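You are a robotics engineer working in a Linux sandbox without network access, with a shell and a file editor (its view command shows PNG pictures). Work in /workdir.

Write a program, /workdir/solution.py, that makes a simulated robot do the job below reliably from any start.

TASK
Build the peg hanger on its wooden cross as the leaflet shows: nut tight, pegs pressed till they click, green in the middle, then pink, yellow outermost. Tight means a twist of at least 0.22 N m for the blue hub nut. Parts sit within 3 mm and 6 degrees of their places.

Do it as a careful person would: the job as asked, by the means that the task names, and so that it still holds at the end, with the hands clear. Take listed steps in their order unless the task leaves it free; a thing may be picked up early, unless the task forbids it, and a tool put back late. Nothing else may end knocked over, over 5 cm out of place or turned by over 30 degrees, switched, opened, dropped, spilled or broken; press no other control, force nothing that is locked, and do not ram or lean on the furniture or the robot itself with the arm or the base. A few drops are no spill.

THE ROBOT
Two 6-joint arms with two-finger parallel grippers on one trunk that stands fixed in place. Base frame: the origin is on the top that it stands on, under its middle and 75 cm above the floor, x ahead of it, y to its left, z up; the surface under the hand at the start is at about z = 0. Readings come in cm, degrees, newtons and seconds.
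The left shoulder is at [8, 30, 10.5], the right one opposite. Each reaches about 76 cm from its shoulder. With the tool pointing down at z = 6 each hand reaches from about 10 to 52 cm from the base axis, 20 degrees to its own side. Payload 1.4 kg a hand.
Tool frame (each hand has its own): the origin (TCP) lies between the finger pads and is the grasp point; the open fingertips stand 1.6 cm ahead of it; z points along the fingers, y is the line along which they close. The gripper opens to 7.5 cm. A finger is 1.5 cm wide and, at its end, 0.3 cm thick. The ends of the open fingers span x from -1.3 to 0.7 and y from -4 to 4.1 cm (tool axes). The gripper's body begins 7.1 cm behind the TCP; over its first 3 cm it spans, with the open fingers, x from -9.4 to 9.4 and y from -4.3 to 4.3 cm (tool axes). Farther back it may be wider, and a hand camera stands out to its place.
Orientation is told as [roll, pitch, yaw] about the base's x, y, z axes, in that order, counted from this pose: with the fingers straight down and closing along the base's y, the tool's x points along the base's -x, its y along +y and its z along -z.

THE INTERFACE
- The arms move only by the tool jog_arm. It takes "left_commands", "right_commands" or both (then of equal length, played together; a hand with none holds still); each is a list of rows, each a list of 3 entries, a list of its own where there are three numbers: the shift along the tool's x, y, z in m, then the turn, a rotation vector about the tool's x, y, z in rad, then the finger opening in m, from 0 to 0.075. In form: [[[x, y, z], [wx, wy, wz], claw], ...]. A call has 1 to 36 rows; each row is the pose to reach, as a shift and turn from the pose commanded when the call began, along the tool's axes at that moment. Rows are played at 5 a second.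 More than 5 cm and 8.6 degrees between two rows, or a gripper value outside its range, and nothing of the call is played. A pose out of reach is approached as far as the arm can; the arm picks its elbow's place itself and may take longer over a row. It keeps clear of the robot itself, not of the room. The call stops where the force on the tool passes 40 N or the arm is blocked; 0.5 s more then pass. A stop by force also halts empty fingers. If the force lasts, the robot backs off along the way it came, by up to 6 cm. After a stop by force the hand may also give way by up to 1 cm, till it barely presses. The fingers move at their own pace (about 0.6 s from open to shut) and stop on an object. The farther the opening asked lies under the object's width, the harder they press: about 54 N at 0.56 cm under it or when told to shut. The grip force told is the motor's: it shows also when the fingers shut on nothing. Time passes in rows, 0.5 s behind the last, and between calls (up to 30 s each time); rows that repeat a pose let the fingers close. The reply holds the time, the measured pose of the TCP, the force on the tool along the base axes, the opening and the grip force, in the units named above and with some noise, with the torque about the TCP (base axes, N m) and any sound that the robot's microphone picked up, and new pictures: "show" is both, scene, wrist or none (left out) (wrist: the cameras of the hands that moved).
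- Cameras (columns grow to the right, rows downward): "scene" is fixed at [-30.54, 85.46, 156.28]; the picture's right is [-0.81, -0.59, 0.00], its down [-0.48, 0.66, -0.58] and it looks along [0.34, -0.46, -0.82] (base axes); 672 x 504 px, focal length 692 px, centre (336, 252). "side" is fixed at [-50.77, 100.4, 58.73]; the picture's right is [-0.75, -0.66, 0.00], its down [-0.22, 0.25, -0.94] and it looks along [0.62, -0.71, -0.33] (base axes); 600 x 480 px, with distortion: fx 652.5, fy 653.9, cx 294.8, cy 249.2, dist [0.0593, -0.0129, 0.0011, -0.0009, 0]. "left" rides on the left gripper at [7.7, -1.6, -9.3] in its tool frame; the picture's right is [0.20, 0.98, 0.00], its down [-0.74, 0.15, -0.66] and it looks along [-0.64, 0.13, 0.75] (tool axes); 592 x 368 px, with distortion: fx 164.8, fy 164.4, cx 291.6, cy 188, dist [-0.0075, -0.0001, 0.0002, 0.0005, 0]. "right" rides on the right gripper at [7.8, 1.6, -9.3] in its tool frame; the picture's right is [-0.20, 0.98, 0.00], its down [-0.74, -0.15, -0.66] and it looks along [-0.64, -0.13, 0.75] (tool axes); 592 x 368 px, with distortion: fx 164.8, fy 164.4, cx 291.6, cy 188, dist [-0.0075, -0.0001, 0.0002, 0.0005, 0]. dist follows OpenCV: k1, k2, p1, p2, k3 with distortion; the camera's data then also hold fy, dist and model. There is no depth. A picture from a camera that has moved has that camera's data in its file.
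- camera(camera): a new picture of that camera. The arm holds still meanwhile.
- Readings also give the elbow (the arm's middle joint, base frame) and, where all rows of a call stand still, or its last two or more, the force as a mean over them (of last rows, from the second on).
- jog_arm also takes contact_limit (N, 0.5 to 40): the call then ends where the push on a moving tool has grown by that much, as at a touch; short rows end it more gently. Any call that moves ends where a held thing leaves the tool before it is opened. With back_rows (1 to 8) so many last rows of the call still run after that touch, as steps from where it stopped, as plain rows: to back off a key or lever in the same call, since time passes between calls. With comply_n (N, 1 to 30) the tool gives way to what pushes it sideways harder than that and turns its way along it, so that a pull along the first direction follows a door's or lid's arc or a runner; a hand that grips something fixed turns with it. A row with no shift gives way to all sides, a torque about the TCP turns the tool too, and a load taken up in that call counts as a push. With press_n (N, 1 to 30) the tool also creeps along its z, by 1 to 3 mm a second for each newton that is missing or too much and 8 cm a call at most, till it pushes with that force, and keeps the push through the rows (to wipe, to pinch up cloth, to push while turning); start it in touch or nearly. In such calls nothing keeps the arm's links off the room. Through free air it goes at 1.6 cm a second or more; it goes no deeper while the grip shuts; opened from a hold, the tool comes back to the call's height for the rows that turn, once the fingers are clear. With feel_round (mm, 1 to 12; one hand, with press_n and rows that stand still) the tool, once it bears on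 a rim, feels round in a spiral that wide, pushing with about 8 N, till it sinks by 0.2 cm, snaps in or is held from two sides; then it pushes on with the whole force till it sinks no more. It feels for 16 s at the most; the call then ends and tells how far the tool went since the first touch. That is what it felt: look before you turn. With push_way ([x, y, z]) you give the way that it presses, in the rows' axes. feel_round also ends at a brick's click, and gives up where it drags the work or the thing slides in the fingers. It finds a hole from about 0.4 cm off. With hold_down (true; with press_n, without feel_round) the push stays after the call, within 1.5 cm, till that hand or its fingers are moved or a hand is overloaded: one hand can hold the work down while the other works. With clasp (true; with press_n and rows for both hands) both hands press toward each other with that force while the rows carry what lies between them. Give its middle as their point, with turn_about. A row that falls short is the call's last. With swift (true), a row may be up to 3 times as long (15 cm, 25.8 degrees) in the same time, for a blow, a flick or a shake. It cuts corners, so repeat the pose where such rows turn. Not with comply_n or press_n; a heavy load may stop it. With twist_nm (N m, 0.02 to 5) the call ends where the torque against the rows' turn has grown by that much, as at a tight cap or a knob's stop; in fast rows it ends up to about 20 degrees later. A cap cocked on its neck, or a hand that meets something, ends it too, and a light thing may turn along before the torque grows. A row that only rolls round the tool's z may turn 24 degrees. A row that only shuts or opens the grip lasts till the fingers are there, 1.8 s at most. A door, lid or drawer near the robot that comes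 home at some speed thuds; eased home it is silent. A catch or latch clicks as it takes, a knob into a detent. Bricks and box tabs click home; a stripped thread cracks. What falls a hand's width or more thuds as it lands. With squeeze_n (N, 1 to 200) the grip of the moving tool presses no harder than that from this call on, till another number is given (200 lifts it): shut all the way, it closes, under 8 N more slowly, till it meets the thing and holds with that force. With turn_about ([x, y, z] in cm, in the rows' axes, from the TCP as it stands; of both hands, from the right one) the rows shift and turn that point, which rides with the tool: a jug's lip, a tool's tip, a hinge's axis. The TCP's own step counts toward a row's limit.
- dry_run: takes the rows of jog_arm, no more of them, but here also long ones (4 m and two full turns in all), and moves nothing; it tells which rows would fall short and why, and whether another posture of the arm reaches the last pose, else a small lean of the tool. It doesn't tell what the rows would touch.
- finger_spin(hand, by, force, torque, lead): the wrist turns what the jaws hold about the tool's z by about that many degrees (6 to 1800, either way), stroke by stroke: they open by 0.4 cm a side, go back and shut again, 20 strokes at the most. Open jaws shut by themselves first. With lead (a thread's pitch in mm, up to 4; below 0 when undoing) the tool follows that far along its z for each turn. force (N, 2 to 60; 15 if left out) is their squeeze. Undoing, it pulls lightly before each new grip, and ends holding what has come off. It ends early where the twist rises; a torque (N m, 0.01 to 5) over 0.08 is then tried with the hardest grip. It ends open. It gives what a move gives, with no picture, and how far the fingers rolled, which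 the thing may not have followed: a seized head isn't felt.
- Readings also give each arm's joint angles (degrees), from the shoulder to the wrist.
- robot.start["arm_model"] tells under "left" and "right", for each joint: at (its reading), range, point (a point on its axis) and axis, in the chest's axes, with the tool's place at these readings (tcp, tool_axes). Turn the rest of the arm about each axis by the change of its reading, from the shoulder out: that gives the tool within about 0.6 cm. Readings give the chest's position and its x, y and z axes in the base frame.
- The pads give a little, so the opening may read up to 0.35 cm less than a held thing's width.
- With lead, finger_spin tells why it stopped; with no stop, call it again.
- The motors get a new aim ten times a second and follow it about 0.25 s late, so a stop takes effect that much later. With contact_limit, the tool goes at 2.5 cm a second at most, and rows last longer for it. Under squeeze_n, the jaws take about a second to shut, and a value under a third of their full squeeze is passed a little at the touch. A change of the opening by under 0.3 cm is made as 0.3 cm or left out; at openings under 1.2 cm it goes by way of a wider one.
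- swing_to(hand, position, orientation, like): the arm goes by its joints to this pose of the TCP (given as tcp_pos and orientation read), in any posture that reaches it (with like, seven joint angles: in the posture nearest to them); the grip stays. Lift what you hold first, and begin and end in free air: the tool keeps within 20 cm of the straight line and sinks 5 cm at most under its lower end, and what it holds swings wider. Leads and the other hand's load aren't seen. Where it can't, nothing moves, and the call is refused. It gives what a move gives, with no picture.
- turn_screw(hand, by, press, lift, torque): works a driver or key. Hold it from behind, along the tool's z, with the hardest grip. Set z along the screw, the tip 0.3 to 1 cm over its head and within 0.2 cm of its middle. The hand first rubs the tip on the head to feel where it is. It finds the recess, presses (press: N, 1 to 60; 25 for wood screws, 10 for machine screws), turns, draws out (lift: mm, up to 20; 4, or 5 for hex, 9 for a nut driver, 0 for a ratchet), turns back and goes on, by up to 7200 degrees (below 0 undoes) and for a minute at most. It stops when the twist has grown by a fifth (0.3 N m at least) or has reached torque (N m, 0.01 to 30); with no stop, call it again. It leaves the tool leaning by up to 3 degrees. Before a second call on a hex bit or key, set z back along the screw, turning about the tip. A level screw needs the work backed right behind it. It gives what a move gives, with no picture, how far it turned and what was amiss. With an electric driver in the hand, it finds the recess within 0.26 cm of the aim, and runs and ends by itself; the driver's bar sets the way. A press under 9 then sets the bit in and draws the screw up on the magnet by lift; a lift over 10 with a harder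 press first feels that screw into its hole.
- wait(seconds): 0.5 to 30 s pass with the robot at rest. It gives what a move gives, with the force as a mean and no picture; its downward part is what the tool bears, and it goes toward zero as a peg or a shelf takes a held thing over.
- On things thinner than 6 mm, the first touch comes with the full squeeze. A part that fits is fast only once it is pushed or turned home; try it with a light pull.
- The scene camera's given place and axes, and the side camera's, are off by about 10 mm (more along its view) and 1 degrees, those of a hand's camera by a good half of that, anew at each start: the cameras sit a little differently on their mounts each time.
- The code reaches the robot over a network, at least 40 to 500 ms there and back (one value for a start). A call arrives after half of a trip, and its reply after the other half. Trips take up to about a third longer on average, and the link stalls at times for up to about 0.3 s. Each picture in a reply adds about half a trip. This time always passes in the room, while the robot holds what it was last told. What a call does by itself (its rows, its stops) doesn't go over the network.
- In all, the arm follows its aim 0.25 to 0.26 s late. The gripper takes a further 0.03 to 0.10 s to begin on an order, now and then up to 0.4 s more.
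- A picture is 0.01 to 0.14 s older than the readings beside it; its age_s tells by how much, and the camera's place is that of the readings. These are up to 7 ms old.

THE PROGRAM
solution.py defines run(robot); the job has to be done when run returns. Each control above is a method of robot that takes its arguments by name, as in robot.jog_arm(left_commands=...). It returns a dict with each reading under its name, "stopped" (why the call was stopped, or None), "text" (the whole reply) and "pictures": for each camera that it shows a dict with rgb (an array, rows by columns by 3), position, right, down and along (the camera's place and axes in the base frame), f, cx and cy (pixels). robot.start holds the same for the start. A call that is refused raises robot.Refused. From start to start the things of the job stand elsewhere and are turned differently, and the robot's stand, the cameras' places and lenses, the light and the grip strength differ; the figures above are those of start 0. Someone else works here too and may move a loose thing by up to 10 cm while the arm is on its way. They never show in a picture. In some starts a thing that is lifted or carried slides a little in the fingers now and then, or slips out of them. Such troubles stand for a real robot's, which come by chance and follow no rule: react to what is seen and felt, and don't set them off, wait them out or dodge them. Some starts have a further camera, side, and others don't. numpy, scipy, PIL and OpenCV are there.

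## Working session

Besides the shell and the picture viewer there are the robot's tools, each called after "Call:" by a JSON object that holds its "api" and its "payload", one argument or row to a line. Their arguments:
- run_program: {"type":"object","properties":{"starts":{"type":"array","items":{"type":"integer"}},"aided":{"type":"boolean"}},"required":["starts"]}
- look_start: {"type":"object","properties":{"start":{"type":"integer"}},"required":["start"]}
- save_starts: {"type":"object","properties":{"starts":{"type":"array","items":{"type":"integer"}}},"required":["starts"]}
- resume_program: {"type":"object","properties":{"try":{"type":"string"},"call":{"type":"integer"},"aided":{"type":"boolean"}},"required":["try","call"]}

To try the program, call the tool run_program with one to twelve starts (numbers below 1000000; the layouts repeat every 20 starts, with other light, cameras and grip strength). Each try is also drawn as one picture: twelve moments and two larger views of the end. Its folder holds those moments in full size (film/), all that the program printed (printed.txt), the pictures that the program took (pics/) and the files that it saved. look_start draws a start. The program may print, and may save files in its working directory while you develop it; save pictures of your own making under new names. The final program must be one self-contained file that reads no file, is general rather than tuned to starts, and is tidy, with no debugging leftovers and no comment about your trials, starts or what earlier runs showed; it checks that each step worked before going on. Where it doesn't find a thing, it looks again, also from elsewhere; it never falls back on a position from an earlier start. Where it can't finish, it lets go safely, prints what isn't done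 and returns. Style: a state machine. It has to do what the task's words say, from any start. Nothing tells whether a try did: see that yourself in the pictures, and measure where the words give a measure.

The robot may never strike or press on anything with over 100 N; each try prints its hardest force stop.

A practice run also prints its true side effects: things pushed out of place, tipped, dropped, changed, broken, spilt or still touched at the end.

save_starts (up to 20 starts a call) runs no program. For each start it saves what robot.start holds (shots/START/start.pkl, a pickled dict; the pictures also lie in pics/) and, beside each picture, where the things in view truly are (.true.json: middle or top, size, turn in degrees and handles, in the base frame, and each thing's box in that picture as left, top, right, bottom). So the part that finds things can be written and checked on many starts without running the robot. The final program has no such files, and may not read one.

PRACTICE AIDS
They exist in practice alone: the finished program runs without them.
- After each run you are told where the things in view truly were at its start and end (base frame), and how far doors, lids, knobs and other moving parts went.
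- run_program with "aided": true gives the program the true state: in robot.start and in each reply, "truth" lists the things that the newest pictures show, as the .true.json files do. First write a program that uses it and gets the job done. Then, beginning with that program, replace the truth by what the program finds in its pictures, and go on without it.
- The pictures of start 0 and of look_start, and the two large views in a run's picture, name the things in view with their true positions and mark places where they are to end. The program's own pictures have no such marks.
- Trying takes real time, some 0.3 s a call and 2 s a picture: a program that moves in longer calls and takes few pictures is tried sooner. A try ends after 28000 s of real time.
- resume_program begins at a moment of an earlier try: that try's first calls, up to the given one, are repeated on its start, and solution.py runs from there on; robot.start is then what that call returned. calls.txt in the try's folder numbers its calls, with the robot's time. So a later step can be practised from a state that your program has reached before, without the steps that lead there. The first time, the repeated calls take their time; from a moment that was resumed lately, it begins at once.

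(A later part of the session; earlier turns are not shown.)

```bash
cd /workdir && cat src/40_hand.py src/45_cell.py
```

```text
# ---------------------------------------------------------------------------
# One arm with its gripper and camera
# ---------------------------------------------------------------------------
LINK_BALLS, ARMS_APART, OPEN, SHUT = 12, 2.5, 7.5, 0.0


class Trouble(Exception):
    """A step went wrong; the state machine decides how to go on."""


class NoWay(Trouble):
    """A hand can't get to a pose; it is still in free air."""


class Hand:
    def __init__(self, cell, side):
        self.cell, self.side = cell, side
        start = cell.readings
        chest = pose(start['chest position'], np.array(start['chest axes']).T)
        self.shoulder = chest @ pose((*start['arm_model'][side]['point'][0][:2], 0))
        self.home = np.array([40.0 if side == 'left' else -40.0, -10, 85, 80, 0, 0])
        self.mount = inverse(self.read()) @ Picture(start['pictures'][side]).told
        self.mount_info, self.balance = spread(0.6, 0.6), np.zeros(3)
        self.calibration, self.bias = None, np.eye(4)
        self.opening, self.shot = OPEN, start['pictures'][side]
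        self.part, self.grip = None, None
        self.shunned = []  # tool poses at which something has gone wrong

    # --- where it is -------------------------------------------------------
    def reading(self, name):
        return self.cell.readings[f'{self.side}_{name}']

    def read(self):
        turn = Rotation.from_euler('xyz', self.reading('orientation'), degrees=True).as_matrix()
        return pose(self.reading('tcp_pos'), turn @ TOOL_DOWN)

    def joints(self):
        return joints_for(inverse(self.shoulder) @ self.read())

    def tool(self):
        return self.calibration.tool(self.joints()) @ self.bias

    def joints_at(self, tools):
        return self.calibration.joints(tools @ inverse(self.bias))

    def held(self):
        return self.tool() @ self.grip

    def holds(self, width):
        """Whether its fingers are shut on something about this wide."""
        return self.opening == SHUT and -0.4 < self.reading('width') - width < 0.3

    def gripper(self):
        return gripper_shape(round(self.reading('width'), 2))

    def bodies(self):
        """Gripper and links as they show in pictures."""
        return [(self.gripper(), self.tool())] + list(zip(LINKS, self.calibration.frames(self.joints())))

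    def load(self, tool):
        return [(self.part.kind.shape, tool @ self.grip)] if self.part else []

    def balls(self, joints, width, loaded=False):
        """Centres (poses by balls by 3) and radii of the balls that cover hand, camera and links."""
        frames, (lens, back) = self.calibration.frames(joints), apply(self.mount, np.outer((-1.2, -3.2), EZ))
        bracket = [(*(back * (share, share, 1)), 1.3) for share in (0.25, 0.6)]
        balls = [gripper_balls(round(width, 1)), [(*lens, 1.7), (*back, 1.7)], bracket]
        if loaded and self.part:
            own = np.array(self.part.kind.balls, float)
            balls.append(np.c_[apply(self.grip, own[:, :3]), own[:, 3]])
        balls, at = np.vstack(balls), [f[:, None, :3, 3] for f in frames]
        links = [at[k] + (at[k + 1] - at[k]) * s for k in (1, 2, 3) for s in (0.1, 0.4, 0.7, 1)]
        centres = np.concatenate([balls[:, :3] @ frames[6][:, :3, :3].transpose(0, 2, 1) + at[6]] + links, 1)
        return centres, np.r_[balls[:, 3], np.full(LINK_BALLS, 4.8)]

    def free(self, joints, obstacles, width, loaded=False, rises=(0,)):
        """Free space (cm) around each ball at each of these joint readings, and the balls."""
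        centres, radii = self.balls(joints, width, loaded)
        free = np.min([obstacles.distance(centres + rise * EZ) for rise in rises], 0)
        foot = self.calibration.base()[:3, 3] - np.outer((0, 4, 8), EZ)
        own = np.concatenate([centres[:, -LINK_BALLS:-LINK_BALLS + 4], np.tile(foot, (len(joints), 1, 1))], 1)
        near = np.linalg.norm(centres[:, :-LINK_BALLS, None] - own[:, None], axis=3).min(2) - 5.2
        free[:, :-LINK_BALLS] = np.minimum(free[:, :-LINK_BALLS], near)
        return free - radii, centres, radii

    def apart(self, joints, width, other_joints=None):
        """Least room to spare toward the other arm, as it stands or at each of `other_joints`."""
        other = self.cell.other(self)
        centres, radii = self.balls(joints, width, True)
        theirs, sizes = other.balls(other.joints()[None] if other_joints is None else other_joints,
                                    other.reading('width'), True)
        mine, big = ((r > 1) | (np.arange(len(r)) % 6 == 0) for r in (radii, sizes))
        both = radii[mine, None] + sizes[big] + ARMS_APART
        return np.min([(np.linalg.norm(centres[:, mine, None] - there[big], axis=3) - both).min((1, 2))
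                       for there in theirs], 0)

    def clearance(self, joints, obstacles, width, other_joints=None):
        """Least free space at each of these joint readings, with its load and the other arm."""
        return np.minimum(self.free(joints, obstacles, width, True)[0].min(1), self.apart(joints, width, other_joints))

    def spare(self, tools, obstacles, width):
        """Least free space on the way down to each pose; finger tips may come nearer than the rest."""
        free, _, radii = self.free(self.joints_at(tools), obstacles, width, rises=(0, 1, 2.2, 3.5))
        return (free * np.where(radii < 0.2, 6, np.where(radii < 1.2, 2, 1))).min(1)

    def effort(self, tools, force=0):
        """Cost of working at each pose, lifting off it and pressing down there; inf where it can't."""
        lean = np.degrees(np.arccos(np.clip(-tools[..., 2, 2], -1, 1)))
        costs, upright = np.full(lean.shape, np.inf), lean < 62
        joints = self.joints_at(tools[upright])
        room = np.min([leeway(joints), 1.5 + leeway(self.joints_at(shifted(tools[upright], 1.6 * EZ))),
                       2 + leeway(joints + force * flex(joints, 0.8 * EZ))], 0)
        stretch = (65 - joints[:, 2]).clip(0) / 25
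        costs[upright] = np.where(room > 2, lean[upright] / 30 + 5 / np.maximum(room, 2) + stretch, np.inf)
        for tool in self.shunned:
            off = ((tools - tool) ** 2).sum(-2)
            costs += 3 * np.exp(-off[..., :3].sum(-1) / 0.3 - off[..., 3] / 4)
        return costs

    def raised(self, tool, rise):
        """The pose `rise` above a pose, leaning outward by as little as the arm's reach asks for."""
        tips = apply(tool, (0, 0, 1.2))
        axis = np.cross(tips - self.calibration.base()[:3, 3], EZ)
        tools = shifted(np.array([turned(tool, tips, axis, lean) for lean in range(0, 31, 2)]), rise * EZ)
        return tools[np.minimum(leeway(self.joints_at(tools)), 1).argmax()]

    # --- seeing ------------------------------------------------------------
    def picture(self):
        """The newest picture of its camera, posed in the tool's frame."""
        if self.shot is None:
            self.jog([np.zeros(6)], [self])
        picture = Picture(self.shot, self.balance)
        picture.pose = self.mount
        return picture

    def find_mount(self):
        """Correct the camera's place on the hand by the outline of the fingers."""
        picture, fits = self.picture(), []
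        for shift in ((0, 0, 0), (0.8, 0, 0), (-0.8, 0, 0), (0, 0.8, 0), (0, -0.8, 0)):
            fits.append(Fit([(picture, [])], [(self.gripper(), pose())], pose(), self.mount_info, self.mount,
                            (20, 12, 6, 3, 2), start=pose(shift)))
            if fits[-1].support > 0.85:
                break
        fit = max(fits, key=lambda f: f.support)
        if fit.support > 0.6:
            self.mount, self.mount_info = inverse(fit.place) @ self.mount, fit.info
        return fit.support > 0.6

    def look(self, lost=False):
        """Take a picture, locate the tool by the board in it, and pose it in the board's frame."""
        picture, joints, other = self.picture(), self.joints(), self.cell.other(self)
        forecast, info = inverse(self.calibration.tool(joints)), self.calibration.info(joints)
        own = [(self.gripper(), pose())] + self.load(pose())
        group = self.cell.bodies() + other.bodies() + other.load(other.tool())
        fit, start = None, forecast
        for attempt in range(3 if lost else 2):
            if lost:
                start = colour_search(picture, own, forecast, info / 1.5, attempt)
            picture.rebalance(own + [(shape, start @ place) for shape, place in group])
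            reaches = (16, 10, 6, 3, 2) if lost or attempt else (7, 3.5, 2)
            new = Fit([(picture, own)], group, forecast, info, pose(), reaches, start=start)
            fit = new if fit is None or new.hits > fit.hits else fit
            if fit.support > 0.7:
                break
        picture.located = fit.support > (0.7 if lost else 0.5) and fit.hits > (200 if lost else 40)
        if picture.located:
            self.calibration.learn(joints, inverse(fit.place), fit.info)
            self.bias = inverse(fit.place @ self.calibration.tool(joints))
            self.balance = picture.balance
        picture.pose, picture.hands = self.tool() @ self.mount, self.bodies() + other.bodies()
        self.shot = None
        return picture

    # --- moving ------------------------------------------------------------
    def jog(self, twists, show=(), **options):
        """Play rows that count from the commanded pose; returns whether a twist ended them.

        The hands in `show` take a picture afterwards.
        """
        def rows(hand):
            return [[(x[:3] / 100).tolist(), x[3:].tolist(), hand.opening / 100] for x in np.array(twists) * (hand is self)]

        commands = {f'{hand.side}_commands': rows(hand) for hand in (self, *show)}
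        stopped = self.cell.call('jog_arm', show='wrist' if show else 'none', **commands, **options)['stopped']
        if stopped and not ('twist_nm' in options and 'torque grew' in stopped):
            raise Trouble(stopped)
        return bool(stopped)

    def play(self, path, show=(), **options):
        """Run through these joint readings; returns whether a twist ended that."""
        if np.isnan(path).any():
            raise NoWay(f'a pose is out of the {self.side} hand\'s reach')
        targets = list(self.shoulder @ chain(np.vstack([path] + [path[-1]] * bool(show)))[-1])
        while targets:
            back = inverse(self.read())
            twists = list(itertools.takewhile(lambda x: np.linalg.norm(x[3:]) < 2.6,
                                              (to_twist(back @ t) for t in targets[:36])))
            targets = targets[len(twists):]
            if self.jog(twists, () if targets else show, **options):
                return True
        return False

    def glide(self, target, step=1.5, show=(), **options):
        """Move straight to a true pose of the tool, `step` cm a row."""
        now = self.tool()
        length, turn = gap(now, target)
        count, twist = int(max(length / step, turn / 5)) + 1, to_twist(inverse(now) @ target)
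        tools = np.array([now @ from_twist(twist * k / count) for k in range(1, count + 1)])
        self.play(self.joints_at(tools), show, **options)

    def settle(self, target, tolerance):
        """Correct what the soft joints have left of a move; returns by how much it is still off."""
        for _ in range(2):
            if gap(self.tool(), target)[0] > tolerance:
                self.glide(target)
        return gap(self.tool(), target)[0]

    def fingers(self, opening, squeeze=200):
        self.opening = opening
        self.jog([np.zeros(6)], squeeze_n=squeeze)

    def push(self, point, forces, until=lambda: False):
        """Bear straight down at a point with each force in turn, then take the force off again."""
        joints = self.joints()
        give, borne = flex(joints, apply(inverse(self.tool()), point)), 0
        for force in [*forces, 0]:
            if force and until():
                continue
            ramp = np.linspace(borne, force, 2 + int(abs(force - borne) / 4))
            tools = chain(joints + np.outer(np.r_[ramp, force], give))[-1]
            self.jog([to_twist(inverse(tools[0]) @ tool) for tool in tools[1:]])
            borne = force

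    def route(self, goal):
        """Joint readings, a row apart, that lead to `goal` clear of everything."""
        start, obstacles = self.joints(), self.cell.obstacles()
        width, best = max(self.opening, self.reading('width')), None
        ends = self.clearance(np.array([start, goal]), obstacles, width)
        lifts = sorted(itertools.product((0, 7, 14, 22, 32, 45), repeat=2), key=sum)
        for via, (first, last) in itertools.product(([], [self.home]), lifts):
            stops = [start, start - first * np.eye(6)[1], *via, goal - last * np.eye(6)[1], goal]
            path = np.vstack([np.linspace(a, b, 2 + int(np.abs((b - a) * (1, 1, 1, 0.6, 0.6, 0.3)).max() / 1.5))[1:]
                              for a, b in zip(stops, stops[1:])])
            if path[:, 1].min() < JOINT_LOW[1]:
                continue
            steps = np.diff(self.balls(np.vstack([start, path]), width, True)[0][:, :-LINK_BALLS], axis=0)
            way = np.linalg.norm(steps, axis=2).max(1).cumsum()
            need = np.minimum(np.minimum(ends[0] - 0.2 + 0.1 * way, ends[1] - 0.2 + 0.1 * (way[-1] - way)), 2.5)
            free = self.clearance(path, obstacles, width)
            margin = (free - need).min()
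            if (free > np.minimum(need, 1.3) - 0.15).all() and (best is None or margin > best[0]):
                best = margin, path, free
            if margin > -0.05:
                break
        if best is None:
            raise NoWay(f'the {self.side} hand finds no clear way')
        _, path, free = best
        tools = chain(np.vstack([start, path]))[-1]
        steps = np.array([gap(a, b) for a, b in zip(tools, tools[1:])])
        rows = np.r_[0, np.maximum(steps[:, 0] / np.clip(1 + free, 1.2, 4.0), steps[:, 1] / 7).cumsum()]
        at = np.linspace(0, rows[-1], int(rows[-1]) + 2)[1:]
        return np.array([np.interp(at, rows, column) for column in np.vstack([start, path]).T]).T

    def go(self, goal, show=()):
        """Go to joint readings through free air, past the other arm as it stands."""
        self.bias = np.eye(4)
        if self.apart(goal[None], self.opening)[0] < 0:
            raise NoWay(f'the other arm is in the way of the {self.side} hand')
        self.play(np.vstack([self.route(goal), goal]), show)
        if gap(self.tool(), self.calibration.tool(goal))[0] > 4:
            raise NoWay(f'the {self.side} hand has fallen short')

    def rest(self):
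        """Draw back to its own side, above the table."""
        self.go(self.home)

    def travel(self, target, show=()):
        """Go to a true pose of the tool; the other hand makes way if it has to."""
        goal = self.calibration.joints(target)
        if leeway(goal) < -0.9:
            raise NoWay(f'a pose is out of the {self.side} hand\'s reach')
        try:
            self.go(goal, show)
        except NoWay:
            self.cell.other(self).rest()
            self.go(goal, show)

    # --- places to look from -----------------------------------------------
    def free_poses(self, tools, order, room, other_joints=None):
        """Those of the numbers in `order` whose poses it reaches with `room` cm to spare all round."""
        joints, obstacles, order = self.joints_at(tools), self.cell.obstacles(), np.array(order, int)
        for some in batches(order[leeway(joints[order]) > 4], 20):
            yield from some[self.clearance(joints[some], obstacles, self.opening, other_joints) > room]

    def view(self, spot, distance, roll=0, room=2.5):
        """Go to where the camera sees `spot` past the finger tips, and take a picture."""
        out = unit((spot - self.calibration.base()[:3, 3]) * (1, 1, 0))
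        choices = [(tilt / 10 + abs(turn - roll) / 20 + (d - distance) / 2,
                    pose(spot, rot(np.cross(out, EZ), tilt) @ rot(EZ, heading(out) - turn) @ TOOL_DOWN) @ pose((0, 0, -d)))
                   for tilt in range(0, 61, 6) for turn in range(-100, 101, 20) for d in distance + np.arange(0, 13, 3)]
        costs, tools = (np.array(column) for column in zip(*choices))
        for k in self.free_poses(tools, np.argsort(costs, kind='stable'), room):
            return self.travel(tools[k], [self])
        raise NoWay(f'the {self.side} hand finds no place to look from')

    def coverage(self, tools, spots):
        """How well (0 to 1) its camera sees each spot from each pose, and along which lines."""
        cameras = tools @ self.mount
        lines = spots - cameras[:, None, :3, 3]
        rays = unit(lines) @ cameras[:, :3, :3]
        shown = (np.abs(rays[..., :2]) < rays[..., 2:] * (1.55, 0.97)).all(-1)
        shown[shown] = np.isinf(gripper_shape(OPEN).cast(self.mount[:3, 3], rays[shown] @ self.mount[:3, :3].T)[0])
        return shown * np.clip((55 - np.linalg.norm(lines, axis=2)) / 30, 0, 1), unit(lines)

    def overviews(self):
        """Tool poses that it reaches well above its half of the table."""
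        tools = []
        for x, y, z in itertools.product((-16, -10, -4, 2, 8), range(8, 45, 6), (15, 20)):
            at = np.array([x, y if self.side == 'left' else -y, z + 4 * (y < 15)])
            out = (at - self.calibration.base()[:3, 3]) * (1, 1, 0)
            tools += [pose(at, rot(np.cross(out, EZ), lean) @ rot(EZ, heading(out) + roll) @ TOOL_DOWN)
                      for lean in (-12, 0, 15, 30) for roll in (-75, -35, 0, 35, 75)]
        return np.array(tools)[leeway(self.joints_at(np.array(tools))) > 5]

    def side_views(self):
        """Tool poses, about the origin, whose camera sees it from the side and beside the fingers."""
        tools = []
        for bearing, off, tilt in itertools.product(range(0, 360, 15), (45, -45), (0, 15, 30)):
            turn = rot(EZ, bearing + 180 + off) @ rot(EY, -tilt) @ TOOL_DOWN
            tools += [pose(distance * way - turn @ self.mount[:3, 3], turn)
                      for way in (rot(EZ, bearing) @ rot(EY, -rise) @ EX for rise in (12, 22, 32, 42))
                      for distance in (20, 24, 28, 33, 40)]
        return np.array(tools)
# ---------------------------------------------------------------------------
# The robot and everything that it knows of
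# ---------------------------------------------------------------------------
class Cell:
    def __init__(self, robot):
        self.robot, self.readings, self.clicks = robot, robot.start, 0
        self.hands = [Hand(self, side) for side in ('left', 'right')]
        self.hub = Part(HUB_KIND, pose())
        self.seats = leaflet(Seat(HUB_KIND, None, pose(), self.hub))
        self.parts = [self.hub]

    def call(self, control, **arguments):
        try:
            self.readings = getattr(self.robot, control)(**arguments)
        except self.robot.Refused as refusal:
            raise Trouble(f'{control} was refused: {refusal}') from refusal
        self.clicks += any(sound in str(self.readings.get('heard')) for sound in ('snap', 'click'))
        for hand in self.hands:
            hand.shot = (self.readings.get('pictures') or {}).get(hand.side)
        return self.readings

    def other(self, hand):
        return self.hands[hand is self.hands[0]]

    def lying(self, without=None):
        held = [hand.part for hand in self.hands]
        return [part for part in self.parts if part is not without and part not in held]

    def loose(self, kind=None):
        seated = [self.hub] + [seat.part for seat in self.seats]
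        return [part for part in self.lying() if part not in seated and kind in (None, part.kind)]

    def missing(self, kind):
        return sum(seat.kind is kind for seat in self.seats) - sum(part.kind is kind for part in self.parts)

    def add(self, part):
        """Take note of a part that has been found, loose or on a seat."""
        self.parts.append(part)
        for seat in self.seats:
            if seat.kind is part.kind and seat.part is None and seat.parent.part and sits(part.place, seat):
                seat.part = part

    def forget(self, part):
        self.parts.remove(part)
        for holder in self.seats + self.hands:
            if holder.part is part:
                holder.part = None

    def bodies(self, without=None):
        """All that shows in pictures but for the robot and its load, the board first."""
        return [(BOARD, pose()), (ROOM, pose())] + [(part.kind.shape, part.place) for part in self.lying(without)]

    def obstacles(self, without=None, ground=True):
        left, right = (hand.calibration.base()[:3, 3] * (1, 1, 0) for hand in self.hands)
        robot = pose((left + right) / 2, rot(EZ, heading(left - right) - 90)) @ pose(-self.hands[0].shoulder[0, 3] * EX)
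        blocks = GROUND * ground + FURNITURE + [(robot @ at, size) for at, size in MAST]
        if self.parts == [self.hub]:
            blocks.append(block(-14, 14, -36, 46, 0, 7.7))
        return Obstacles(blocks + [(part.place @ at, size) for part in self.lying(without) for at, size in part.kind.hull])

    def look(self):
        """Pictures of both hands, but for one that can't be located while the other can."""
        if any(hand.shot is None for hand in self.hands):
            self.hands[0].jog([np.zeros(6)], self.hands)
        pictures = [hand.look() for hand in self.hands]
        return [picture for picture, hand in zip(pictures, self.hands) if picture.located or hand.part] or pictures

    def look_around(self, spots, count, taken):
        """Pictures from the views that add most to what those in the list `taken` show of the spots."""
        views = [(hand, tool) for hand in self.hands for tool in hand.overviews]
        quality, lines = (np.concatenate(a) for a in zip(*(hand.coverage(hand.overviews, spots) for hand in self.hands)))
        gain, pictures = quality.copy(), []
        for k in range(len(taken) + count):
            if k == len(taken):
                taken.append(gain.sum(1).argmax())
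            likeness = np.exp(((lines * lines[taken[k]]).sum(2) - 1) / 0.1)
            gain *= 1 - quality[taken[k]] * (0.5 + 0.5 * likeness)
        for hand, tool in (views[k] for k in sorted(taken[-count:], key=lambda k: views[k][1][1, 3])):
            hand.opening = OPEN
            try:
                hand.travel(tool, [hand])
            except NoWay:
                continue
            pictures.append(hand.look())
        return [picture for picture in pictures if picture.located]

    def measure(self, part, pictures, info, reaches=(8, 4, 2.5)):
        """Fit a lying part near its known place, which is updated if the pictures bear the fit out."""
        bodies = self.bodies(part) + [body for hand in self.hands for body in hand.load(hand.tool())]
        fit = fit_part(part.kind, pictures, bodies, part.place, info, reaches=reaches)
        if fit.good:
            part.place = fit.place
        return fit

    def gauge(self, hand, pictures):
        """Measure how a part sits in the fingers, between which it may have slid; False if it isn't seen."""
        tool, place, bodies, best = hand.tool(), hand.held(), self.bodies(), None
        slides = [(0, 0, 0), (0, 0.8, 0)] + list(itertools.product((-0.7, 0.7), (0, 1), (0,))) + list(
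            itertools.product((0,), (0, 1), (-12, 12, -25, 25)))
        for x, z, turn in slides:
            doubt = 1 if best is None else 4
            fit = fit_part(hand.part.kind, pictures, bodies, place,
                           spread((0.2 * doubt, 0.07, 0.2 * doubt), (1, 3 * doubt, 1)), tool @ pose(0.8 * EZ), (10, 5, 2.5),
                           tool @ pose((x, 0, z), rot(EY, turn)) @ hand.grip)
            best = fit if best is None or fit.score > best.score + 3 else best
            if best.support > 0.75:
                break
        if best.good:
            hand.grip = inverse(tool) @ best.place
        return best.good

    def watch(self, worker, tools, kind, places):
        """Have the idle hand look from the side at where a part will be, clear of the worker's poses.

        The last of the poses is that in which the worker is to be watched.
        """
        points = np.vstack([apply(place, kind.core) for place in places])
        hand, spot = self.other(worker), points.mean(0)
        alike = (WHITE, OTHER) if kind.colour == WHITE else (kind.colour,)
        hand.opening = SHUT
        views = np.concatenate([hand.tool()[None], shifted(hand.side_views, spot)])
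        cameras = views @ hand.mount
        lines = spot - cameras[:, :3, 3]
        seen = np.einsum('nij,ni->nj', cameras[:, :3, :3], lines)
        costs = (np.linalg.norm(lines, axis=1) / 4 - 3 * np.abs(unit(lines) @ tools[-1][:3, 1])
                 - 2 * unit(lines)[:, 2] - 1.5 * (np.arange(len(views)) == 0))
        fit = (np.abs(seen[:, :2]) < seen[:, 2:] * (1.4, 0.85)).all(1) & (views[:, 2, 3] > 10.5)
        order = [k for k in np.argsort(costs) if fit[k]]
        bodies = [body for body in self.bodies() if body[1] is not places[0]] + [(gripper_shape(BAR_WIDTH), tools[-1])]
        choices = []
        for k in itertools.islice(hand.free_poses(views, order, 2, worker.joints_at(np.array([worker.tool(), *tools]))), 80):
            sights = points - cameras[k, :3, 3]
            depth, colour, _ = trace(bodies + [(gripper_shape(SHUT), views[k])], cameras[k, :3, 3], unit(sights))
            shown = (depth > np.linalg.norm(sights, axis=1) - 0.5) * np.where(np.isin(colour, alike), 0.3, 1)
            choices.append((costs[k] - 8 * shown.mean(), k))
        for _, k in sorted(choices)[:6]:
            with contextlib.suppress(NoWay):
                return hand.go(hand.calibration.joints(views[k]), self.hands) if k else None
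        hand.rest()
```

```bash
cd /workdir && cat src/50_plan.py src/25_kinds.py
```

```text
# ---------------------------------------------------------------------------
# Choosing grasps
# ---------------------------------------------------------------------------
DETOUR = 14


@dataclass
class Plan:
    """A way to move a part: onto its seat or, without a seat, to a better place on the mat."""
    cost: float
    hand: Hand
    part: Part
    seat: Seat
    grasp: np.ndarray  # the tool's pose in the part's frame
    width: float
    opening: float
    end: np.ndarray    # the part's pose when it is let go

    def approach(self):
        """The part's poses on the last of its way down."""
        return [shifted(self.end, rise * EZ) for rise in (1.4, 3.5)]


def ways(cell, hand, part, seat, ends, end_costs, margin=2.2):
    """Yields the plans by which this hand can bring a part to one of these poses, easiest first."""
    if hand.part is part:
        costs, grasps, widths = np.zeros(1), inverse(hand.grip)[None], np.array([hand.reading('width')])
    else:
        costs, grasps, widths, proper = part.kind.grasps
        costs = np.where(proper | (seat is None), costs + hand.effort(part.place @ grasps), np.inf)
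    pairs = np.argwhere((ends[:, 2, :3] @ grasps[:, :3, 2].T < -0.47) & np.isfinite(costs))
    end, grasp = np.random.default_rng(0).permutation(pairs)[:20000].T
    costs = costs[grasp] + end_costs[end] + hand.effort(ends[end] @ grasps[grasp], part.kind.force if seat else 0)
    order = np.argsort(costs)[:np.isfinite(costs).sum()]
    around, beside, taking = cell.obstacles(), cell.obstacles(part), {}
    for some in itertools.islice(batches(order, 30), 200):
        plans = []
        for width in np.unique(widths[grasp[some]]):
            same = some[widths[grasp[some]] == width]
            new = [g for g in set(grasp[same]) if g not in taking]
            if new:
                taking.update(zip(new, hand.spare(part.place @ grasps[new], around, width + margin)
                                  if hand.part is not part else [np.inf]))
            same = [k for k in same if taking[grasp[k]] > 0]
            for k, spare in zip(same, hand.spare(ends[end[same]] @ grasps[grasp[same]], beside, width + 0.8) if same else ()):
                if spare > 0:
                    cost = costs[k] + 4 * max(0, 1 - min(spare, taking[grasp[k]])) ** 2
                    plans.append(Plan(cost, hand, part, seat, grasps[grasp[k]], width, min(width + margin, OPEN), ends[end[k]]))
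        yield from sorted(plans, key=lambda plan: plan.cost)


def cheapest(plans):
    return min(filter(None, plans), key=lambda plan: plan.cost, default=None)


def direct(cell, hands, part, seat, margin=2.2):
    """The easiest plan that brings a part straight to a seat; None if there is none."""
    ends = seat.place() @ np.array([pose(turn=rot(EZ, yaw)) for yaw in part.kind.yaws])
    return cheapest(plan for hand in hands for plan in itertools.islice(
        ways(cell, hand, part, seat, ends, np.zeros(len(ends)), margin), 20))


def detour(cell, hands, part, seat, margin=2.2):
    """A plan that lays a part upright on the mat, best where it can then be taken to its seat.

    A fallen part that no hand can raise is first laid down anew, its top toward the robot.
    """
    kind, middle, obstacles = part.kind, part.kind.middle, cell.obstacles(part, ground=False)
    fallen = [(15, rot(EZ, -heading(part.place[:3, 2])) @ part.place[:3, :3])] * bool(part.place[2, 2] < 0.5)
    costs, turns = zip(*kind.topples, *fallen)
    topples = np.array([pose(middle, turn) @ pose(-middle) for turn in turns])
    topples[:, 2, 3] = -(topples[:, 2, :3] @ kind.shape.corners.T).min(1)
    places = np.array([pose((x, y, MAT_TOP), rot(EZ, yaw)) @ pose(-middle * (1, 1, 0))
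                       for x in (-10, -7, -3.5, 3.5, 8) for y in range(-30, 31, 3) for yaw in range(0, 360, 30)])
    ends = places[:, None] @ topples
    points = np.array(kind.core[::2]) @ ends[..., :3, :3].swapaxes(2, 3) + ends[..., None, :3, 3]
    room = obstacles.distance(points).min(2)
    free = (room > 2) & (np.abs(points[..., :2]) < (12, 34.5)).all((2, 3))
    _, grasps, _, proper = kind.grasps
    server = min(cell.hands, key=lambda hand: hand.effort(seat.place() @ grasps[proper], kind.force).min())
    out = ends[..., :2, 3] - server.calibration.base()[:2, 3]
    costs = (costs + np.abs(np.linalg.norm(out, axis=2) - 32).clip(6) / 4 + 6 / room.clip(2)
             + 3 * (unit(out) * ends[..., :2, 2]).sum(2))
    plans = sorted((plan for hand in hands for plan in itertools.islice(
        ways(cell, hand, part, None, ends[free], costs[free], margin), 60)), key=lambda plan: plan.cost)
    for plan in plans[::5]:
        upright = places[np.abs(ends - plan.end).sum((2, 3)).min(1).argmin()]
        if plan.end[2, 2] < 0.5 or direct(cell, cell.hands, Part(kind, upright), seat):
            return plan
    return cheapest(plans)


def next_plan(cell, seat):
    """The plan for a seat that leaves the fittest parts for the other open seats of its kind."""
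    parts = cell.loose(seat.kind)
    seats = [seat] + [s for s in cell.seats if s.kind is seat.kind and s.part is None and s is not seat]
    plans = {(s, part): direct(cell, cell.hands, part, s) for s in seats[:len(parts)] for part in parts}

    def total(order):
        costs = [plans[pair].cost if plans[pair] else DETOUR for pair in zip(seats, order)]
        return sum(costs) + costs[0] / 2

    parts = list(dict.fromkeys(order[0] for order in sorted(itertools.permutations(parts), key=total)))
    for margin, part, way in itertools.product((2.2, 1.2, 0.6), parts, (direct, detour)):
        plan = way(cell, cell.hands, part, seat, margin)
        if plan:
            return plan
    raise Trouble(f'no {seat.kind.name} lies where a hand can take it')
# ---------------------------------------------------------------------------
# Kinds of parts: how they look, how they can be held, and where they belong
# ---------------------------------------------------------------------------
DEEP, SHALLOW, TIPS = (-0.4, 0, 0.4), (-0.05, 0, 1.15), (0.1, 0, 1.45)


def pinch(point, yaw, tilt, pad):
    """Tool pose, tilted about its closing axis, that has its own point `pad` at `point`."""
    return pose(point, rot(EZ, yaw) @ rot(EY, tilt) @ TOOL_DOWN) @ pose(-np.array(pad, float))


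@dataclass(eq=False)
class Kind:
    """What the program knows of one kind of part. Everything is given in the part's frame."""
    name: str
    colour: int
    shape: Shape
    hull: list          # blocks that cover it
    balls: list = ()    # the same as balls, for when it is carried
    core: list = ()     # points that show its colour from every side
    rests: list = ()    # turns in which it tends to lie, the upright one first
    likes: list = ()    # moves after which it covers much the same pixels
    topples: list = ()  # (cost, turn) in which it may be let go on the mat to come upright
    pinches: list = ()  # (cost, point, turn of the closing axis from y, pad, width, good for seating)
    yaws: list = (0,)   # turns about its z after which it is the same
    entry: float = STUD  # how far above its seat it meets the pin, bolt or stud
    force: float = 0    # with which it is pressed home (N)

    def middle(self):
        return np.mean(self.core, 0)

    def ups(self):
        """The directions that may point up when it lies at rest."""
        return np.array([rot(EZ, yaw) @ rest[2] for rest in self.rests for yaw in self.yaws])

    def grasps(self):
        """Costs, tool poses, widths and fitness for seating of all grasps with room for the fingers."""
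        found, hull = [], Obstacles(self.hull)
        for cost, point, axis, pad, width, proper in self.pinches:
            tools = np.array([pose(point, axis) @ pinch((0, 0, 0), yaw, tilt, pad)
                              for yaw in (0, 180) for tilt in range(-180, 180, 4)])
            balls = gripper_balls(width + 0.2)
            centres = balls[:, :3] @ tools[:, :3, :3].transpose(0, 2, 1) + tools[:, None, :3, 3]
            tools = tools[(hull.distance(centres) > balls[:, 3] + 0.08).all(1)]
            found += [(cost, tool, width, proper) for yaw in self.yaws if yaw < 180
                      for tool in pose(turn=rot(EZ, yaw)) @ tools]
        return [np.array(column) for column in zip(*found)]


HUB_KIND = Kind('hub', BLUE, HUB, [drum(0.7, HUB_TOP, BOLT_TOP)])
ARM_KIND = Kind(
    'white arm', WHITE, ARM,
    hull=[drum(0.8, 0, BAR_TOP), block(0, 10.35, -0.6, 0.6, 0, BAR_TOP)]
    + [drum(0.3, BAR_TOP, BAR_TOP + STUD, x) for x in ARM_STUDS.values()],
    balls=[(x, 0, 0.8, 0.9) for x in np.linspace(0, 9.7, 9)],
    core=[(x, 0, 0.55) for x in np.linspace(0.6, 10, 14)] + [(-0.55, 0, 0.55), (0, 0.5, 0.55), (0, -0.5, 0.55)],
    rests=[rot(EX, roll) for roll in (0, 90, -90, 140, -140)],
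    likes=[turned(turned(pose(), (0, 0, 0.55), EX, roll), (4.75, 0, 0), EZ, yaw)
           for yaw in (0, 180) for roll in (0, 90, -90, 180)],
    topples=[(cost, rot(EX, side * roll)) for side in (1, -1)
             for cost, roll in ((0, 0), (2, 20), (3, 30), (4, 36), (30, 110), (30, 124))],
    pinches=[(abs(x - 3.4) / 2 + extra, (x, 0, 0.6), np.eye(3), pad, BAR_WIDTH, True)
             for x in (3.4, 4.6, 6.0, 7.4) for extra, pad in ((0, SHALLOW), (0.8, TIPS))]
    + [(abs(x - 6.4) / 4 + extra, (x, 0, BAR_TOP / 2), rot(EX, 90), pad, BAR_TOP, False)
       for x in (2.4, 6.4, 7.2) for extra, pad in ((1, SHALLOW), (1.8, TIPS))],
    force=8)
NUT_KIND = Kind(
    'blue nut', BLUE, NUT,
    hull=[drum(2.9, 0, 0.35), drum(1.7, 0.35, NUT_TOP), drum(0.3, NUT_TOP, NUT_TOP + STUD)],
    balls=[(x, y, 0.3, 0.6) for x, y in arc(0, 0, 2.4)] + [(0, 0, 1.5, 1.8)],
    core=[(x, y, z) for r, z, n in ((2.6, 0.17, 14), (1.4, 1.8, 8)) for x, y in arc(0, 0, r, n=n)],
    rests=[rot(EX, tilt) for tilt in (0, 125, 146)],
    likes=[turned(pose(), (0, 0, 0.6), EX, roll) for roll in (0, 180)],
    topples=[(0, np.eye(3))] + [(tilt / 10, rot((x, y, 0), tilt)) for tilt in (25, 40, 55) for x, y in arc(0, 0, 1)],
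    pinches=[(0, (0, 0, 1.25), np.eye(3), SHALLOW, NUT_WIDTH, True),
             (0.8, (0, 0, 1.45), np.eye(3), SHALLOW, NUT_WIDTH, True),
             (2, (0, 0, 0.17), np.eye(3), SHALLOW, FLANGE_WIDTH, False)],
    yaws=range(0, 360, 20), entry=0.1, force=3)
PEG_KINDS = {colour: Kind(
    name, colour, PEGS[colour],
    hull=[drum(0.6, 0, 1.3)] + [block(-x, x, -0.65, 0.65, z0, z1) for x, z0, z1 in (
        (1.08, 1.3, 2.3), (0.9, 2.3, 3), (0.77, 3, 5.4), (0.6, 5.4, 6.2))],
    balls=[(0, 0, z, 0.9) for z in np.linspace(0.7, 5.5, 6)],
    core=[(0, 0, z) for z in (0.3, 0.9, 3.3, 3.9, 5.4, 5.9)]
    + [(side * x, 0, z) for side in (1, -1) for x, z in ((0.85, 1.7), (0.55, 2.6), (0.55, 4.7))],
    rests=[np.eye(3), rot(EX, 90), rot(EY, 95)],
    likes=[turned(pose(turn=rot(EZ, yaw)), (0, 0, 3.1), EY, flip) for yaw in (0, 45, 90, 135) for flip in (0, 180)],
    topples=[(0, np.eye(3))],
    pinches=[(abs(z - 3.8) / 2 + extra, (0, 0, z), np.eye(3), pad, PEG_THICKNESS, True)
             for z in (3.8, 4.5, 5.2, 5.7) for extra, pad in ((0, DEEP), (1.5, SHALLOW), (2.5, TIPS))]
    + [(extra, (0, 0, z), rot(EZ, 90), pad, PEG_HEAD_WIDTH, False)
       for z in (4.2, 4.8) for extra, pad in ((2, SHALLOW), (2.5, TIPS))],
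    yaws=(0, 180), force=22) for colour, name in ((GREEN, 'green peg'), (PINK, 'pink peg'), (YELLOW, 'yellow peg'))}


@dataclass(eq=False)
class Part:
    kind: Kind
    place: np.ndarray


@dataclass(eq=False)
class Seat:
    """Where a part belongs, as a pose on the part that sits on the parent seat."""
    kind: Kind
    parent: 'Seat'
    local: np.ndarray
    part: Part = None
    failures: int = 0

    def place(self):
        return self.parent.part.place @ self.local


def leaflet(hub):
    """The seats in the leaflet's order: arms, nut, green peg, pink pegs, yellow pegs."""
    arms = [Seat(ARM_KIND, hub, QUARTERS[k] @ pose((PIN_RADIUS, 0, HUB_TOP))) for k in (0, 1, 3, 2)]
    nut = Seat(NUT_KIND, hub, pose((0, 0, BOLT_TOP - NUT_KIND.entry)))
    green = Seat(PEG_KINDS[GREEN], nut, pose((0, 0, NUT_TOP), rot(EZ, 90)))
    return arms + [nut, green] + [Seat(PEG_KINDS[colour], arm, pose((ARM_STUDS[colour], 0, BAR_TOP)))
                                  for colour in (PINK, YELLOW) for arm in arms]


def nearest_alike(kind, place, known):
    """`place` with that one of the part's like yaws which is nearest to a known pose."""
    return min((place @ pose(turn=rot(EZ, yaw)) for yaw in kind.yaws), key=lambda like: gap(like, known)[1])


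def sits(place, seat):
    """Whether a part at this pose is down on its seat."""
    off = inverse(seat.place()) @ nearest_alike(seat.kind, place, seat.place())
    shift, turn = gap(off, pose())
    if seat.kind is NUT_KIND:
        shift, turn = np.hypot(*off[:2, 3]) + max(off[2, 3], 0), angle(off[:3, 2], EZ)
    return shift < 0.3 and turn < 6 and (seat.kind is not ARM_KIND or angle(off[:3, 2], EZ) < 2.5)


def headroom(part, tool):
    """How far the tool has to rise for its finger tips to be above a part."""
    return apply(part.place, part.kind.shape.corners)[:, 2].max() - apply(tool, [(0.7, 0, 1.6), (-0.5, 0, 1.6)])[:, 2].min()
```

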